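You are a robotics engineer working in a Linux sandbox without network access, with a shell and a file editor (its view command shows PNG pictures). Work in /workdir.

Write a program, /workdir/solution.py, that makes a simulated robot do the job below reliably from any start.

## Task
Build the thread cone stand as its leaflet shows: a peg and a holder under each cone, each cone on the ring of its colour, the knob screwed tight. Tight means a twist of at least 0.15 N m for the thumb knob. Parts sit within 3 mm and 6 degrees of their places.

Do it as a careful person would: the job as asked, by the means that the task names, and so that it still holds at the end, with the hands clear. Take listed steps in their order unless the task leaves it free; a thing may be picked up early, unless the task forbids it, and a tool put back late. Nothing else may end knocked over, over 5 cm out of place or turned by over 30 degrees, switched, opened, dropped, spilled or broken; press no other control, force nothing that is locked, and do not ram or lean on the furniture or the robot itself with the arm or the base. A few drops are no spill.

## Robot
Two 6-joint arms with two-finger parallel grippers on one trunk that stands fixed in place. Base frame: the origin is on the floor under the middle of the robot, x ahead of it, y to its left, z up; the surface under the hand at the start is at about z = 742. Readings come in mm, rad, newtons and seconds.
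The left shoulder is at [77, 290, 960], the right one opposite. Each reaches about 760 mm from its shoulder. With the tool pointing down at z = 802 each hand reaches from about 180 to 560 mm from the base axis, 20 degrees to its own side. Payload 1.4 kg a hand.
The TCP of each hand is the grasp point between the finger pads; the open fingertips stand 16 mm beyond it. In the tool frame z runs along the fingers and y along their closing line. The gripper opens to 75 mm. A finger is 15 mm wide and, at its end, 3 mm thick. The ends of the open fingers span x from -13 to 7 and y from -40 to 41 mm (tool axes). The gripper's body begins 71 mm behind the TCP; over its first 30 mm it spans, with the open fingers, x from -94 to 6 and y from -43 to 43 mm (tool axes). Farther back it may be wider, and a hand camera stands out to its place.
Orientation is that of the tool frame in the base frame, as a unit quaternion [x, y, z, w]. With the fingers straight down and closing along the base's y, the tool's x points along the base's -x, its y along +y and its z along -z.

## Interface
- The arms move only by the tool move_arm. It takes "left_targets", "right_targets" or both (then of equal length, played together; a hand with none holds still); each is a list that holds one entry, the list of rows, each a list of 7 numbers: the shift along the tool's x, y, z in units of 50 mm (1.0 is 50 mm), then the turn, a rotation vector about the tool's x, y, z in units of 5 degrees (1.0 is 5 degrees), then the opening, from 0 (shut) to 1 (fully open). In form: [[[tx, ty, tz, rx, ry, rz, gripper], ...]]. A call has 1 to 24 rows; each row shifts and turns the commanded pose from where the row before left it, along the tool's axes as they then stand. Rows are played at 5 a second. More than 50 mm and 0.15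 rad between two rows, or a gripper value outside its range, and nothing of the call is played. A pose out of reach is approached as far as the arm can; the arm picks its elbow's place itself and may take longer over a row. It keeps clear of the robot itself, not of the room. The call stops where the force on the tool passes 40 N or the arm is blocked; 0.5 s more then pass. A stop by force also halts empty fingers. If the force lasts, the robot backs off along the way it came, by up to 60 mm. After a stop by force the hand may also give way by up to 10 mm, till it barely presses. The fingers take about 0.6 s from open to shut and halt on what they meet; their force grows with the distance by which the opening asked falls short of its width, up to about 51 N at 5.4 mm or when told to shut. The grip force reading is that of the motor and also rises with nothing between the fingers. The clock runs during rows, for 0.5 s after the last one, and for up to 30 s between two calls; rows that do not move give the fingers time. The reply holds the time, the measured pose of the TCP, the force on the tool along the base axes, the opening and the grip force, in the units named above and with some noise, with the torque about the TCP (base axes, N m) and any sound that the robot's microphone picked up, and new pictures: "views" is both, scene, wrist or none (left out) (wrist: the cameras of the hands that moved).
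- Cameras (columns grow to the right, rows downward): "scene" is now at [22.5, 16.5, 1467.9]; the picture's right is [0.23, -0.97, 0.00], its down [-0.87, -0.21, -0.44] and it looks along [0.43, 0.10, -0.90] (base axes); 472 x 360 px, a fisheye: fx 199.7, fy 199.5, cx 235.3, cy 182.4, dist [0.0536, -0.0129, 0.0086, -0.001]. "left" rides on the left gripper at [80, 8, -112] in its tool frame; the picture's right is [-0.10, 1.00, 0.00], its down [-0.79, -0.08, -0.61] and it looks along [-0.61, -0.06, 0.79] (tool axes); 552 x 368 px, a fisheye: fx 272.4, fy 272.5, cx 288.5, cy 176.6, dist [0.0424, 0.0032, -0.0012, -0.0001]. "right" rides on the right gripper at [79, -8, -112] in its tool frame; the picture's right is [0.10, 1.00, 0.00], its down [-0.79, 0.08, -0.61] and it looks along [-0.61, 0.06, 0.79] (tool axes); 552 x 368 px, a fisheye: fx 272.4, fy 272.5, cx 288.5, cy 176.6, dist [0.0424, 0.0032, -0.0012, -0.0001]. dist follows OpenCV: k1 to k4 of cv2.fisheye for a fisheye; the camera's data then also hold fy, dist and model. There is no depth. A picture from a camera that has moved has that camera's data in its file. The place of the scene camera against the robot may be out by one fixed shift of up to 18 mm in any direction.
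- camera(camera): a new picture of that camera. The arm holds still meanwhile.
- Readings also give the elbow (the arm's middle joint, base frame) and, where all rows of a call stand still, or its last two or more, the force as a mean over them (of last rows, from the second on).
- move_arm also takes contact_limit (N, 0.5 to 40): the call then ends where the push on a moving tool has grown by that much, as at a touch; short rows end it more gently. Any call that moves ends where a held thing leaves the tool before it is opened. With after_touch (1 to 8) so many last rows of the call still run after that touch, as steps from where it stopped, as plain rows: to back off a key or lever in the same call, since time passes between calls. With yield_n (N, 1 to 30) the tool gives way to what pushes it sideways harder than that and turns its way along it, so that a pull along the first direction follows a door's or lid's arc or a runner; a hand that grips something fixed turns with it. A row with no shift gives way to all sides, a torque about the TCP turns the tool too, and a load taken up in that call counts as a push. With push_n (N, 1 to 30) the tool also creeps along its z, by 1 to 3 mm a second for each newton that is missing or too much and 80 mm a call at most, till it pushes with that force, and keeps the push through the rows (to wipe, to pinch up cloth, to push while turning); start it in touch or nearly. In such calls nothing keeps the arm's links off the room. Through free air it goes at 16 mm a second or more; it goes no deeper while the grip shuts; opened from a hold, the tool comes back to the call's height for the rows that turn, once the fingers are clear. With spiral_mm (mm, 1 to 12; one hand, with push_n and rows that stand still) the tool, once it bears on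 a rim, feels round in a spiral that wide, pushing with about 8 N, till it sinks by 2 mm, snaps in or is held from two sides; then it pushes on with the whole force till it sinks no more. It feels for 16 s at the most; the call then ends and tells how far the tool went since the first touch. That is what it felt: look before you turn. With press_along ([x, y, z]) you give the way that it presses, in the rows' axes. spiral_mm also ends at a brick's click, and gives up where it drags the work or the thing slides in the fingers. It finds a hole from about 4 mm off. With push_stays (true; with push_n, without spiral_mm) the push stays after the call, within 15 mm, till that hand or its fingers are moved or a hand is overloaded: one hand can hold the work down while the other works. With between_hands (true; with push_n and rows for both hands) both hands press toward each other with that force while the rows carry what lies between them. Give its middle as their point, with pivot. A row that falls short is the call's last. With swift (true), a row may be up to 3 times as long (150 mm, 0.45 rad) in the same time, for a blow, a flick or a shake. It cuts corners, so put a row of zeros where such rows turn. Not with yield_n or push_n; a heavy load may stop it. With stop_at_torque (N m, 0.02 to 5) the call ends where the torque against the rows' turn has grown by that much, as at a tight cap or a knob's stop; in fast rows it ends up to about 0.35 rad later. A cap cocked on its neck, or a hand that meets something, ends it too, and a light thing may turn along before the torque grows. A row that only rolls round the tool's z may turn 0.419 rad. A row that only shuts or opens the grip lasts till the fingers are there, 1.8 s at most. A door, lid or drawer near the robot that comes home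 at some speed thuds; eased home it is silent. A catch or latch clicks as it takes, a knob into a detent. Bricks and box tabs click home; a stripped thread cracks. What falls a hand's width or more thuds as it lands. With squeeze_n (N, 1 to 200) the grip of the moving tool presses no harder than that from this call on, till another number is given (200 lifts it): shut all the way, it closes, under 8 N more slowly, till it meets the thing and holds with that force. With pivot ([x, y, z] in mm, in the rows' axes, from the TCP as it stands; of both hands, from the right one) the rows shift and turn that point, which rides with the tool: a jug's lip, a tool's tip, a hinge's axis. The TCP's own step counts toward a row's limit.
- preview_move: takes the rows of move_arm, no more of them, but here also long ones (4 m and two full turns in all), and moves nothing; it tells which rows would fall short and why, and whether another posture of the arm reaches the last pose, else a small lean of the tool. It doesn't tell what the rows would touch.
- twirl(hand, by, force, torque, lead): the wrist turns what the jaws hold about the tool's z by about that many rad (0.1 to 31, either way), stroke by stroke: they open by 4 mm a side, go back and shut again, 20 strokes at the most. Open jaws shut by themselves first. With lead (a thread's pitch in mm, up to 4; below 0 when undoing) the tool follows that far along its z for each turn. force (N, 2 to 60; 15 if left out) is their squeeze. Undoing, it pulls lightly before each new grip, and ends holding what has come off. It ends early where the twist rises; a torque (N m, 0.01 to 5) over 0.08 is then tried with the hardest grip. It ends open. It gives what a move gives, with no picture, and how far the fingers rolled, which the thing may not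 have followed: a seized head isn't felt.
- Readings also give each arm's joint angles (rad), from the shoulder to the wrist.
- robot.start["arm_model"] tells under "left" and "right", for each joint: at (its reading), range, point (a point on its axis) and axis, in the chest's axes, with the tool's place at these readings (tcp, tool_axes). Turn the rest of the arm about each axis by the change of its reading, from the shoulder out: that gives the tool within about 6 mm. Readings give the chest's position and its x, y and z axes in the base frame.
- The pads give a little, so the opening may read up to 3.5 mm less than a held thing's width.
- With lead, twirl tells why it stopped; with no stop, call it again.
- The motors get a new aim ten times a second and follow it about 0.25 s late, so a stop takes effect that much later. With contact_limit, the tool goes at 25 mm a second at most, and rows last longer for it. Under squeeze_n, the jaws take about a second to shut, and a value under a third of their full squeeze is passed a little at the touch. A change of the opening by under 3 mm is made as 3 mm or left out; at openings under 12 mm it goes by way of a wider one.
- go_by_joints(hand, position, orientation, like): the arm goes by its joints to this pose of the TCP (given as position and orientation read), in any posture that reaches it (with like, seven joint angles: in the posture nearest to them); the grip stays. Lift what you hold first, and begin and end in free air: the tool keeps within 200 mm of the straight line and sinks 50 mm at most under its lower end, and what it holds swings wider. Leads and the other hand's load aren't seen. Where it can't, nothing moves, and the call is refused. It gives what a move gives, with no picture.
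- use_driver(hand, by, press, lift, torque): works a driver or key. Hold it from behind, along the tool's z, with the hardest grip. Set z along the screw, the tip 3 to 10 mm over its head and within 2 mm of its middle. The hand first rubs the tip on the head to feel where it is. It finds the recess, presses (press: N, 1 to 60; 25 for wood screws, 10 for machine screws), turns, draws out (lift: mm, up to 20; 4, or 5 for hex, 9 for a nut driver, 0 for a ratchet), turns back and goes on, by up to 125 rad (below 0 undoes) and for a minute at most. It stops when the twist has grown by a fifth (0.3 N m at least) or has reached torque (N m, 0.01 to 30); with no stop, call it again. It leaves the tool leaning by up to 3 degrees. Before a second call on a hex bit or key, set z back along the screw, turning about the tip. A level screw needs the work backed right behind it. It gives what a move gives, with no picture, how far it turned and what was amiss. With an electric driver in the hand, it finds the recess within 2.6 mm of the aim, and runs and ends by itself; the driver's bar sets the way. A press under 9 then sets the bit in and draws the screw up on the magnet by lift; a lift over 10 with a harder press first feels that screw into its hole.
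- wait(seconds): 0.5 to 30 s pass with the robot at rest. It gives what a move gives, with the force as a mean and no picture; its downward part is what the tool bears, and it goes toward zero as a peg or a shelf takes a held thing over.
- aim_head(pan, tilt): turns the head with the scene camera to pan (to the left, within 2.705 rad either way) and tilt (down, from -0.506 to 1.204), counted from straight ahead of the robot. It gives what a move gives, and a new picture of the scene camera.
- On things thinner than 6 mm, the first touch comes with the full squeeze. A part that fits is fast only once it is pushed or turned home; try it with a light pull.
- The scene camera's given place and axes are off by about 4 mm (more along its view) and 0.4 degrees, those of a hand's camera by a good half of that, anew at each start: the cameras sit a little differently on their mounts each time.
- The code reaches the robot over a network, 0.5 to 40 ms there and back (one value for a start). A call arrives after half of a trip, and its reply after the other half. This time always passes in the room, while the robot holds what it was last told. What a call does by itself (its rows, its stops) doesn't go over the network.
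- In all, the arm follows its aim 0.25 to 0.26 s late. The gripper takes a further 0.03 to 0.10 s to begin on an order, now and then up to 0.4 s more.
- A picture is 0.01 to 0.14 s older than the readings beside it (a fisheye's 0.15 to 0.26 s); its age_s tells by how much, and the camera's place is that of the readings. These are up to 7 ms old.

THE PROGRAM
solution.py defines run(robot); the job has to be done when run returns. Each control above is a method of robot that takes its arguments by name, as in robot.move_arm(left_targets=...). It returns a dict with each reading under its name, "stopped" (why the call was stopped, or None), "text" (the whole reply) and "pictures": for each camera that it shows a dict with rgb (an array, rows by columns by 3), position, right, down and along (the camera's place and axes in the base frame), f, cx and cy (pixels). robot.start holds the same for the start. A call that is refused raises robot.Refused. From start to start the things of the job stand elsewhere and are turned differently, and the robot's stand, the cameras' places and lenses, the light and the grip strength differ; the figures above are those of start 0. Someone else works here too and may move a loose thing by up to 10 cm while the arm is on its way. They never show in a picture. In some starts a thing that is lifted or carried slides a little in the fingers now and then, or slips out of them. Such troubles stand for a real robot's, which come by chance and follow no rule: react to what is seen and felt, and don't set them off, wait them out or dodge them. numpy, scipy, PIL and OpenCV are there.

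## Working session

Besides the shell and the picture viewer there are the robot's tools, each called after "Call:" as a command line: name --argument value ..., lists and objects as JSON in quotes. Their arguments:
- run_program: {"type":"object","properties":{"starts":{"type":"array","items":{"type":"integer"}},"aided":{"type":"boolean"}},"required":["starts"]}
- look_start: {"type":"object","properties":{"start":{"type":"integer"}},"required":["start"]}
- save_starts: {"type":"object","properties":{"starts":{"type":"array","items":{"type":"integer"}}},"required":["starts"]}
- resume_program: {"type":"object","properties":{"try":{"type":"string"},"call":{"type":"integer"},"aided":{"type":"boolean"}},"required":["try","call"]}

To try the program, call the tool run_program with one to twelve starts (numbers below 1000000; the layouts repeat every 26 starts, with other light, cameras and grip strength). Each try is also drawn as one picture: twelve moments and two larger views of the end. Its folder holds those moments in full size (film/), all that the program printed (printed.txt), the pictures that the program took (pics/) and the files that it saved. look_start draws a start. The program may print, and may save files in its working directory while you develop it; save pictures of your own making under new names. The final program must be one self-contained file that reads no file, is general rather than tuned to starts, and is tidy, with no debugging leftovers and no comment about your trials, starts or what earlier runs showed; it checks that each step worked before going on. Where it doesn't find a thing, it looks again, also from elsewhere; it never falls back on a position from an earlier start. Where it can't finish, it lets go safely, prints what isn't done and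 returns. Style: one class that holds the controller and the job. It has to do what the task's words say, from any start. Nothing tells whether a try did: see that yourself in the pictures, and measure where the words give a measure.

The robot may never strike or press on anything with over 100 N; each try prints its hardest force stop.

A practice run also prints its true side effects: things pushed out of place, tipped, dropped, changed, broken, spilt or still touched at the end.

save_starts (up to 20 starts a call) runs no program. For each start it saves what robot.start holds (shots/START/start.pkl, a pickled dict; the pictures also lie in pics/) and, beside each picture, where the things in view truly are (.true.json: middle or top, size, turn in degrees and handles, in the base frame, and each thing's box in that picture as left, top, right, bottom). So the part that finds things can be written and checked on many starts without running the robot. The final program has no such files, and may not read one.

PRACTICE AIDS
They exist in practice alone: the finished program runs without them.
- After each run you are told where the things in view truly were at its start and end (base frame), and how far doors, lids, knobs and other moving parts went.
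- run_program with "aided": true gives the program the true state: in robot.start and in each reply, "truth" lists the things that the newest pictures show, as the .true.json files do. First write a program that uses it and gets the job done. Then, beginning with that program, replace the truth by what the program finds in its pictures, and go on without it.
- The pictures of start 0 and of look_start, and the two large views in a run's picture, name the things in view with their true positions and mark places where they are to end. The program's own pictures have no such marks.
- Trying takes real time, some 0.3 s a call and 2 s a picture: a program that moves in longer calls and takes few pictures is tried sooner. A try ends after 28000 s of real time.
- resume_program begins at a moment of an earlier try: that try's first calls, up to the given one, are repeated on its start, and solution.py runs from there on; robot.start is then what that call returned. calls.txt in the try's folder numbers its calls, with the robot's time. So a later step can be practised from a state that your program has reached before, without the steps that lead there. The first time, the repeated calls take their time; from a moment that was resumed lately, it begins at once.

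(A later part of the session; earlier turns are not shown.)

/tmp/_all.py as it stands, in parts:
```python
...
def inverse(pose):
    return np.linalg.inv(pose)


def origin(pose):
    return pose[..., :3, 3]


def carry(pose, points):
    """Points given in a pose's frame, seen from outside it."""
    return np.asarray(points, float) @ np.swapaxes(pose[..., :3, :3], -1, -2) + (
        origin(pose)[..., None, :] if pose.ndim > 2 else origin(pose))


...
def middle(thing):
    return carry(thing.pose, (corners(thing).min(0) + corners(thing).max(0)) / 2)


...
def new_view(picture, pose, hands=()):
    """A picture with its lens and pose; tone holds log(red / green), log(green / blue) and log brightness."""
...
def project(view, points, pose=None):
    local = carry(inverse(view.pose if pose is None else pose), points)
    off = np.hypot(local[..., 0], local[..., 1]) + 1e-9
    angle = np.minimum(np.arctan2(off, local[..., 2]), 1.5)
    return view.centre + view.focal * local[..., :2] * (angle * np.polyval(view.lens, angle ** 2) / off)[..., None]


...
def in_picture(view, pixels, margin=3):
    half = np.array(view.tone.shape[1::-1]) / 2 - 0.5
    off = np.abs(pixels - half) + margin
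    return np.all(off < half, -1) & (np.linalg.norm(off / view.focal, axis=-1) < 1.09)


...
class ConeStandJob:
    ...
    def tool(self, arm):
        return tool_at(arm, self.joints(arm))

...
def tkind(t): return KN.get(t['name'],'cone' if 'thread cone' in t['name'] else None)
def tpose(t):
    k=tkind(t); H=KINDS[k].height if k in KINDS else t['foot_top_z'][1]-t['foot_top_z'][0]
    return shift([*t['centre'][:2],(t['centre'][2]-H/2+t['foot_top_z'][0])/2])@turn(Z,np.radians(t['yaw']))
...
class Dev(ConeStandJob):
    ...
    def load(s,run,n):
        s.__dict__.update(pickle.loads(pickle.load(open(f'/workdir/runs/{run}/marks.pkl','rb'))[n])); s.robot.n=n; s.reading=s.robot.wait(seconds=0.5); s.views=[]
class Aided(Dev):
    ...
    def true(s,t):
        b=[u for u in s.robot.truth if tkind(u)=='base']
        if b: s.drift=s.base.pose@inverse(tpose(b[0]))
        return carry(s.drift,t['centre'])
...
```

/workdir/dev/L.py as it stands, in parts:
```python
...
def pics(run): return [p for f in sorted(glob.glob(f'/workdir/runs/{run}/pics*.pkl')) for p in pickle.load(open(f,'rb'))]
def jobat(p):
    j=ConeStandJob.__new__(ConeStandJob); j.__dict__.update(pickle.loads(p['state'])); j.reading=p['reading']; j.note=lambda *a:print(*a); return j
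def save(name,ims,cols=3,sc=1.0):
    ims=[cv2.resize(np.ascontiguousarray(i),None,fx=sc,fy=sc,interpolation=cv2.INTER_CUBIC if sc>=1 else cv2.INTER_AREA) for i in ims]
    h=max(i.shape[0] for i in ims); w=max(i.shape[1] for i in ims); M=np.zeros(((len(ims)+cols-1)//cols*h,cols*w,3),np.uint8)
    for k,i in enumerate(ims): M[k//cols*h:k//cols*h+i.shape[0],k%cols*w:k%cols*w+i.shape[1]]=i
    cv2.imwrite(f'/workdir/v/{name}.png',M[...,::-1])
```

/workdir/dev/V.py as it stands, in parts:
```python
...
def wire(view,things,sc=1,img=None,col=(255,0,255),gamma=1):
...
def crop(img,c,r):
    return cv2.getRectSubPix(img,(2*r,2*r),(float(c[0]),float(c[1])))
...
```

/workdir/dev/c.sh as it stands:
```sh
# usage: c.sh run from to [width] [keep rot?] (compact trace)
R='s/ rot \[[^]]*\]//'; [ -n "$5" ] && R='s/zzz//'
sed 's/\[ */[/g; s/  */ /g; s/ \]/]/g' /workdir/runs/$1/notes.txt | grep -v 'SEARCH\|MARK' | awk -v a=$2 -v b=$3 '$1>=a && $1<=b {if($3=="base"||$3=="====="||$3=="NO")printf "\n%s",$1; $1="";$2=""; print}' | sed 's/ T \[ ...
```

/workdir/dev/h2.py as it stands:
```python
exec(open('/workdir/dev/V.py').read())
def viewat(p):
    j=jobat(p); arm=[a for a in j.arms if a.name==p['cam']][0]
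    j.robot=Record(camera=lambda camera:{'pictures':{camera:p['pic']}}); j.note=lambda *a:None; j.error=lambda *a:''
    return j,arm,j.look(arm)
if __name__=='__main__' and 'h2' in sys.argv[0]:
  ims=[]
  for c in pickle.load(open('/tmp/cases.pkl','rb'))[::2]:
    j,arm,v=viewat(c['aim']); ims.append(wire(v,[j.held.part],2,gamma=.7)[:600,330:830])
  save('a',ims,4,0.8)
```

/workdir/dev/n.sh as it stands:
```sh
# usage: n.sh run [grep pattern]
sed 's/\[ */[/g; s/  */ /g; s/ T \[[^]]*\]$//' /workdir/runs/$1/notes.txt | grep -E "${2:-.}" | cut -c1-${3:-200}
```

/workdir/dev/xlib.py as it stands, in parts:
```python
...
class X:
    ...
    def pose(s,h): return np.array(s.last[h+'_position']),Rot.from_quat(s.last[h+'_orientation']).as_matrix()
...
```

```bash
cd /workdir; sh dev/c.sh 027_start54 314 368 110; sh dev/c.sh 027_start54 624 668 110
```

```text
314 base 0.65 0.77 [-0.4 0.7 0] [-0.1 0.2 0]; VERIFY holder 0.00 [-0.8 0.1 -0.4] 0.97 0.94 true [0 1 0] tilt 0 base [510 -30 745] -180;
314 ===== holder right 30.00 -52.39 [326.1 1.3 742] blue; inspect [0.9 1.7 0.1] 0.93 1.00 err [1.1 3.1 0.1] tilt 0/0; gripped [-0.8 -0.5 0.3] 41.70 60.00; hold [0.1 0.3 0.5] [0 -0 0] 0.97 1.00 err [0.3 3.2 -0.3] tilt 0.6/0 -> [0.1 3.4 0.2] tilt 0.6/0 gap 41.70; bring holder -47.37 [-0.9 -0.5 0];
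323 base 0.32 0.30 [-5.3 -2.1 3.4] [-0 0 0.1]; hold [-0.2 0.2 0.1] [0.1 0 -0] 0.65 1.00 err [-0.4 -0.2 -0.9] tilt 0.4/0 -> [-0.7 -0.1 -0.8] tilt 0.3/0 gap ; onto [-1.8 -0.8 -0.2] 0.80 0.88 err [0 0 0.5] tilt 0/0 -> [-0.9 -0.4 0.3] tilt 1.1/0; hover [-3.9 -0.3 6]; touch [-9 1 -7.2] F [0.5 0.8 2.5]; upright [-4.6 1.3 1.7]; push 6 [-4.5 -1.5 79.5] F [0.5 -0.4 7.8]; push 9 [-3.9 -0.9 79.8] F [-3.4 -0.9 8.2]; MISSED;
333 base 0.35 0.33 [1.7 1.2 3.6] [0 -0.1 0.1]; hold [-0.2 0 0.1] [0 -0 -0] 0.71 1.00 err [-1 0.6 -1.5] tilt 0.3/1 -> [-1.2 0.5 -1.4] tilt 0.3/1 gap 41.70; onto [1.1 -1.2 -0] 0.82 0.72 err [-3 0 0.5] tilt 0/3 -> [-2.4 -0.6 0.5] tilt 1/3; hover [-4.2 -0 5.3]; touch [-12.4 0.5 -8.1] F [1.6 0.2 0.3]; upright [-8.6 2 1.8]; push 6 [-8.1 -2 80] F [1.1 -0.3 6.7]; push 9 [-6.3 -2.1 80.1] F [-7.2 -1.8 8.2]; MISSED;
341 base 0.35 0.33 [-1.8 0.3 3.4] [-0 -0.1 0]; hold [-0.3 -0 0.1] [0 -0 -0] 0.70 1.00 err [-0.8 0.6 0.1] tilt 0.3/1 -> [-1 0.5 0.2] tilt 0.3/1 gap 41.60; onto [1.1 -1.2 -0] 0.78 0.75 err [-3 0 0.5] tilt 0/3 -> [-2.4 -0.6 0.5] tilt 1/3; hover [-4.1 0.1 5.7]; touch [-9.7 0.7 -7.4] F [-0.3 -0.4 1.1]; upright [-8.5 1.9 2.3]; push 6 [-5.5 -2.3 79.8] F [-1.5 -1.4 7.6]; push 9 [-5 -2.8 80.5] F [1.8 0.4 10.2]; MISSED;
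352 base 0.35 0.33 [0.4 -0.5 3.1] [-0 -0.1 -0.1]; hold [-0.3 -0 0.1] [0 -0.1 -0] 0.67 1.00 err [-1.3 0.2 0.3] tilt 0.5/1 -> [-1.6 0.1 0.5] tilt 0.4/1 gap 41.6; onto [0.9 -1 -0] 0.82 0.72 err [-3 -1 0.5] tilt 0/3 -> [-2.6 -1.5 0.5] tilt 0.8/3; hover [-4.4 0.4 3.9]; touch [-8.1 -1.5 -6.8] F [1 0.2 2.2]; upright [-8.1 1 2.8]; push 6 [-4.9 -1.2 80.2] F [-0.4 -0.1 7.8]; push 9 [-4.4 -1.4 80.9] F [0.3 0.3 10.7]; MISSED;
362 base 0.33 0.32 [0.1 -0.7 3.3] [-0 -0.1 -0.1]; hold [-0.3 -0 0.1] [0 -0.1 -0] 0.67 1.00 err [-1.4 -0.4 -0] tilt 0.5/1 -> [-1.6 -0.5 0.1] tilt 0.4/1 gap 41.; onto [1.2 -1.3 -0] 0.81 0.78 err [-3 0 0.5] tilt 0/3 -> [-2.4 -0.6 0.5] tilt 1.1/3; hover [-3.7 0.2 4.5]; touch [-9.9 0.4 -7] F [-0.5 0.7 2]; upright [-9.9 2.8 2.5];

624 NO BASE 0.00 0.02; VERIFY red cone 0.00 [-0.8 -0.1 1.6] 0.85 0.84 true [-0.9 -0.1 -0] tilt 0 base [510 -30 745] -179;
624 ===== cross right 40.00 38.71 [333.3 -357.3 742] None; inspect [-2.8 -0.1 1.2] 0.81 0.98 err [-0.5 -4.1 1.2] tilt 0/0; gripped [-1.4 0.4 -0.2] 27.20 60.20; hold [-1.7 0.4 0.2] [-0.1 -0.2 0.1] 0.89 0.94 err [0.7 -4.6 1.4] tilt 0.2/0 -> [0.6 -2.9 1.6] tilt 0.3/0 gap; bring cross 30.62 [1 -0 0];
635 NO BASE 0.00 0.00; hold [-0.1 0 0.1] [0 -0.1 0] 0.80 0.94 err [-0.4 0.3 0.9] tilt 0.2/0 -> [-0.4 0.4 1] tilt 0.2/0 gap 27.20; onto [0 0 -0.1] 0.81 0.68 err [0 0 0] tilt 0/0 -> [0 -0 -0.1] tilt 0/0; hover [-4.8 -2.8 12.8]; touch [-9.3 -1.9 13.4] F [-1.3 -0.9 8.7]; drag 0.8 [-3.2 0.6 4.8]; drag 1.2 [0.4 -1.5 5]; drag 1.6 [2.5 3.7 4.8]; drag 2 [1.2 -12.7 5]; drag 2.3 [-4.6 11.2 5.1]; upright [-10.2 -1.2 3.4]; push 6 [6.1 -0.1 20.2] F [0.8 0.7 11.2]; push 9 [5.6 -0.2 20.8] F [-0.9 -0.8 14.5]; MISSED;
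651 NO BASE 0.00 0.00; hold [-0 -0 0] [-0.1 0.1 0] 0.79 0.94 err [-1 0.1 2.4] tilt 0.3/0 -> [-1.1 0 2.5] tilt 0.2/0 gap 27.00; onto [0.5 -0.8 0] 0.81 0.64 err [0 0 0] tilt 0/0 -> [0.3 -0.5 0] tilt 0.3/0; hover [-6.4 -1.4 12.3]; touch [-8.8 -2.7 13] F [-1.2 -1.3 9.3]; drag 0.8 [-1.4 -0 5.1]; drag 1.2 [1.1 -0.8 4.7]; drag 1.6 [5.2 0.8 4.2]; drag 2 [5.5 -5.7 4.4]; drag 2.3 [2.2 10.5 4.3]; upright [-9 -1 3.4]; push 6 [4.5 0.3 20.3] F [-0.6 -0.6 10.7]; push 9 [5.4 0.2 21] F [4.3 1.5 15]; MISSED;
667 NO BASE 0.00 0.00; hold [0.1 0 -0] [0.1 0.1 0] 0.79 0.94 err [-0.5 -0.3 1.7] tilt 0.2/0 -> [-0.3 -0.3 1.7] tilt 0.1/0 gap 27.00; onto [-0 -0.5 -0.1] 0.82 0.66 err [0 0 0] tilt 0/0 -> [-0 -0.3 -0.1] tilt 0.1/0;
```

```bash
cd /workdir; sh dev/c.sh 027_start57 543 562 130 1; sh dev/c.sh 027_start60 526 548 130 1;  sh dev/c.sh 027_start64 618 640 130 1; sh dev/n.sh 024_start31 | grep -A14 '===== knob' | cut -d' ' -f4- | cut -c1-120; sh dev/n.sh 024_start31 KNOB | cut -d' ' -f5- | head -4
```

```text
 inspect [-2 1.7 -2.1] 0.93 1.00 err [-2 0.9 -2.4] tilt 0/0; gripped [0.3 -0.4 0.8] 28.90 51.30; hold [0.5 0.2 0] [-0 0 -0] 0.76 0.79 err [-2.1 0.9 -1.2] tilt 0.7/1 -> [-2 1.4 -1.1] tilt 0.7/1 gap 28.90; bring knob 15.49 [-0.3 1 0];
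551 NO BASE 0.00 0.11; hold [0.1 0 -0] [-0 0 -0] 0.82 0.79 err [-1.5 0.7 -2.3] tilt 0.7/1 -> [-1.5 0.7 -2.3] tilt 0.7/1 gap 28.90; onto [-1.2 0.6 0.2] 0.82 0.72 err [0 -1 0.6] tilt 0/0 -> [-1.1 -0.5 0.7] tilt 0.3/0; hover [-0.5 -0.4 16.1] rot [0.3 0.3 0]; touch [-1.2 -1.2 6.9] rot [-0.1 -0 0.1] F [3.6 1.3 2.9]; stir [2.3 -3.2 6.8] rot [-0.4 -0.6 -0.3] F [-0.3 0.9 2.2]; stir [6.2 -5.5 7] rot [-0.9 -1.3 -0.4] F [-2.3 -0.5 1]; stir [2.5 -2.9 6.9] rot [-0.5 -0.7 -0.3] F [-0.8 0.1 0.8]; stir [0.5 -0.5 6.7] rot [-0 -0.4 -0.2] F [0.2 0.6 0.9]; turned [-0.1 -0.4 6.6] rot [0.2 -0 -0.2] F [-1.5 -1.1 1.8];
 inspect [-1.8 0.6 -1] 0.90 1.00 err [3.7 1.6 -1.4] tilt 0/0; gripped [0 -0.7 0.8] 29.00 51.80; SLID 0.57 0.90; hold [6.1 -0 0.2] [-0 6 -0] 0.90 0.70 err [3.2 2.1 0.4] tilt 0.2/0 -> [8.6 3.7 0.5] tilt 6.2/0 gap 29.00; bring knob 29.86 [1 -0 0];
538 NO BASE 0.00 0.00; hold [0.3 -0.1 0] [-0 0 -0] 0.88 0.71 err [5.7 -0.2 -1.8] tilt 0.1/6 -> [6.1 -0.3 -1.7] tilt 0.1/6 gap 29.00; onto [0.5 -1.2 -0.3] 0.83 0.93 err [-0 1 0.8] tilt 0/0 -> [0.4 -0.1 0.5] tilt 0.3/0; hover [-0.4 0.4 14.6] rot [0.2 0.3 0]; touch [-1.3 1.6 8.1] rot [0.8 -0.1 0] F [0.8 -1.6 3]; stir [0.7 -2.9 7.8] rot [-0.4 -0.5 -0.1] F [-0.5 1.7 -0.5]; stir [1.6 -6.7 7.7] rot [-1.3 -1 -0.2] F [1.7 -1.4 2.7]; stir [-0.1 -2.2 7.6] rot [-0.2 -0.2 -0.1] F [-0.8 -0.3 2.1]; stir [-2.1 1.4 7.5] rot [0.6 0.1 -0] F [-0.7 1.1 1.6]; turned [-1.6 2.4 7.7] rot [0.9 -0.5 0] F [-3.4 2.2 1.1];
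 inspect [0 0.4 -1.2] 0.88 1.00 err [0.1 2 -0.7] tilt 0/0; gripped [0.7 1.3 1] 29.00 51.00; SLID 0.62 0.89; hold [6.2 -0.3 -0.9] [-0 5.9 -0] 0.89 0.71 err [0.3 2 -0.5] tilt 0.5/0 -> [3.7 6.6 -1.4] tilt 5.8/0 gap 29.00; bring knob 29.76 [0.9 0.5 -0];
628 NO BASE 0.00 0.00; hold [0.3 -0.3 -0.1] [-0 0 -0] 0.90 0.70 err [4.2 2.4 -1.3] tilt 0.3/6 -> [4.6 2.2 -1.4] tilt 0.3/6 gap 29.00; onto [-0.9 1 -0.1] 0.86 0.90 err [0 -1 0.6] tilt 0/0 -> [-0.8 -0.1 0.5] tilt 0.3/0; hover [-0.4 0.3 16.6] rot [-0.1 -0.2 0.1]; touch [-1.8 0.6 6.8] rot [0.2 0.8 -0.3] F [1.1 -0.7 3.2]; stir [3 -2.3 7.6] rot [-0.6 -0.3 -0.4] F [5.6 -4.8 5.7]; stir [3.3 -7.1 7.3] rot [-1.2 -0.6 -0.3] F [-0.8 1.2 1.9]; stir [0.3 -4.5 7.4] rot [-0.6 0.2 -0.3] F [3.7 -2.6 2]; stir [0.6 -0.4 7.2] rot [0.2 -0 -0.1] F [2 -0.5 4]; turned [0.2 2.1 7.5] rot [0.6 -0.5 0.1] F [-2.3 -0.4 1.8]; TEXT ['heard: thud'];
===== knob right 20.00 41.63 [365.7 187. 742. ] None
inspect [-4.2 -2. -0.5] 0.95 1.00 err [-1.2 -1.9 -0.5] tilt 0.0/0
gripped [-0.7 0.1 -1.5] 28.90 51.30
hold [3.2 0.2 -0.7] [0. 5.7 0. ] 0.86 0.70 err [-1.6 -2.6 0.2] tilt 0.6/1 -> [-0.1 -0.1 -0.5] tilt 6.3/1 gap 28.90
bring knob 28.91 [-0.4 0.9 0. ]
NO BASE 0.00
hold [1.4 0.1 -0.1] [0. 3.5 0. ] 0.88 0.71 err [-0. 0.6 -0.7] tilt 0.4/6 -> [-0.7 1.7 -1. ] tilt 3.5/6 gap 28.90
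onto [-0.3 -0.1 0.5] 0.78 0.89 err [1. -1. -0.] tilt 0.0/0 -> [0.7 -1.1 0.5] tilt 0.1/0
hover [0.2 0.2 15.1] rot [-0. 0.2 0.3] F [0.3, -0.7, -0.6]
touch [1.2 -2.6 7.4] rot [-0.5 0. -0.2] F [0.5, -0.8, 2.2]
stir [3.1 -4.9 7.3] rot [-1.2 -0.4 -0.2] F [-1.4, -0.3, 3.0]
stir [5.2 -8.9 6.4] rot [-1.6 -0.6 -0.6] F [2.5, 0.9, 4.2]
stir [3.6 -5.7 6.2] rot [-1.1 -0.5 -0.4] F [-1.2, -0.2, 3.1]
stir [3.7 -4.9 6.3] rot [-1.1 -0.4 -0.1] F [-1.9, -0.3, 2.7]
stroke [0. -165.]
[1. 0. 5.5] -46.00 0 -172.00
[0. -1. 5.5] 149.00 0 -174.00
[0. -1. 4.5] -16.00 0 -173.00
[-1. -1. 4.5] 179.00 0 -173.00
```

```bash
cd /workdir; cat > dev/h6.py <<'E'
exec(open('/workdir/dev/h2.py').read())
ims=[]
for s in (57,60,64):
    P=pics(f'027_start{s}'); k=[i for i,p in enumerate(P) if (h:=jobat(p).held) and h.part.kind=='knob'][0]
    for p in P[k-1:k+3]:
        j,arm,v=viewat(p); th=[t for t in j.things if t.kind=='knob'][0]
        im=wire(v,[th],3,gamma=.5); ims.append(crop(im,project(v,middle(th))*3-[0,30],190))
save('a',ims,4,1)
E
python dev/h6.py
```

```text
(no output)
```

View /workdir/v/a.png

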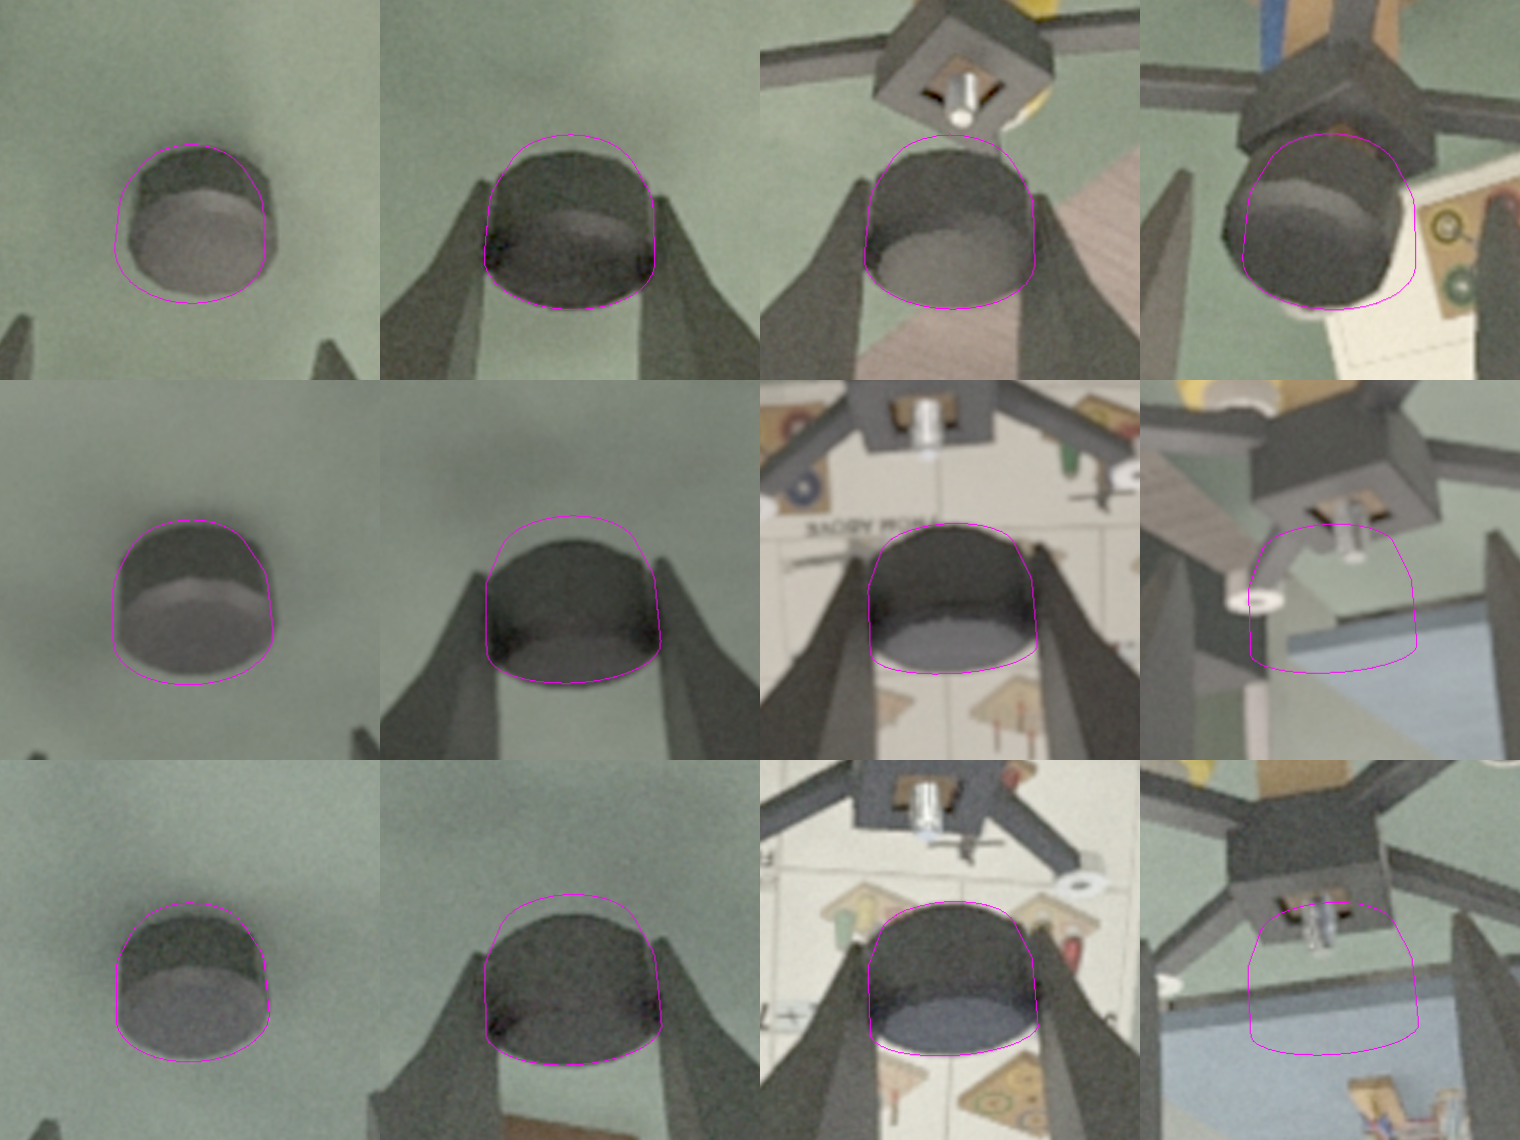

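```bash
cd /workdir; cat > dev/h7.py <<'E'
exec(open('/workdir/dev/h2.py').read())
ims=[]
def crops(run,kind,cond,n=4,r=30):
    c=[]
    for p in pics(run):
        if p['cam']=='scene': continue
        T=[t for t in p['truth'] if tkind(t)==kind and cond(t)]; B=[t for t in p['truth'] if tkind(t)=='base']
        if not T or not B: continue
        j=jobat(p); arm=[a for a in j.arms if a.name==p['cam']][0]; cam=j.tool(arm)@arm.mount
        for t in T:
            P=carry(j.base.pose@inverse(tpose(B[0])),t['centre'])+(95*Z if kind=='mast' else 0); c.append((np.linalg.norm(P-origin(cam)),p['n'],P,p,cam))
    c.sort(key=lambda x:x[0]); k=0
    for d,_,P,p,cam in c:
        v=new_view(p['pic'],cam); u=project(v,P)
        if not in_picture(v,u,20): continue
        R=int(r*272/d); ims.append(cv2.resize(crop((255*(v.rgb/255.)**.55).astype(np.uint8),u,R),(300,300),interpolation=cv2.INTER_CUBIC)); k+=1
        if k==n: break
if 'h7' in sys.argv[0]:
  crops('027_start60','knob',lambda t:t['tilt']>100,5)
  crops('027_start64','knob',lambda t:t['tilt']>80,5)
  crops('027_start57','mast',lambda t:True,5,22)
  crops('027_start53','mast',lambda t:True,5,22)
  save('a',ims,5,1)
E
python dev/h7.py; python - <<'E'
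import json
for t in json.load(open('/workdir/shots/5/pics/000_scene.true.json'))['things']+json.load(open('/workdir/shots/5/pics/000_left.true.json'))['things']:
    if t['name'] in('thumb knob','thread guide cross'): print(t)
E
```

```text
{'name': 'thread guide cross', 'centre': [397.0, -333.0, 740.0], 'size': [118.0, 118.0, 18.0], 'yaw': 154.0, 'tilt': 0, 'foot_top_z': [731.0, 749.0], 'box': [268, 129, 297, 157]}
{'name': 'thumb knob', 'centre': [358.0, 171.0, 741.0], 'size': [30.0, 30.0, 19.0], 'yaw': 60.0, 'tilt': 0, 'foot_top_z': [731.0, 750.0], 'box': [163, 174, 171, 182]}
{'name': 'thread guide cross', 'centre': [397.0, -333.0, 740.0], 'size': [118.0, 118.0, 18.0], 'yaw': 154.0, 'tilt': 0, 'foot_top_z': [731.0, 749.0], 'box': [-38, 138, 7, 198]}
{'name': 'thumb knob', 'centre': [358.0, 171.0, 741.0], 'size': [30.0, 30.0, 19.0], 'yaw': 60.0, 'tilt': 0, 'foot_top_z': [731.0, 750.0], 'box': [135, 101, 160, 127]}
```

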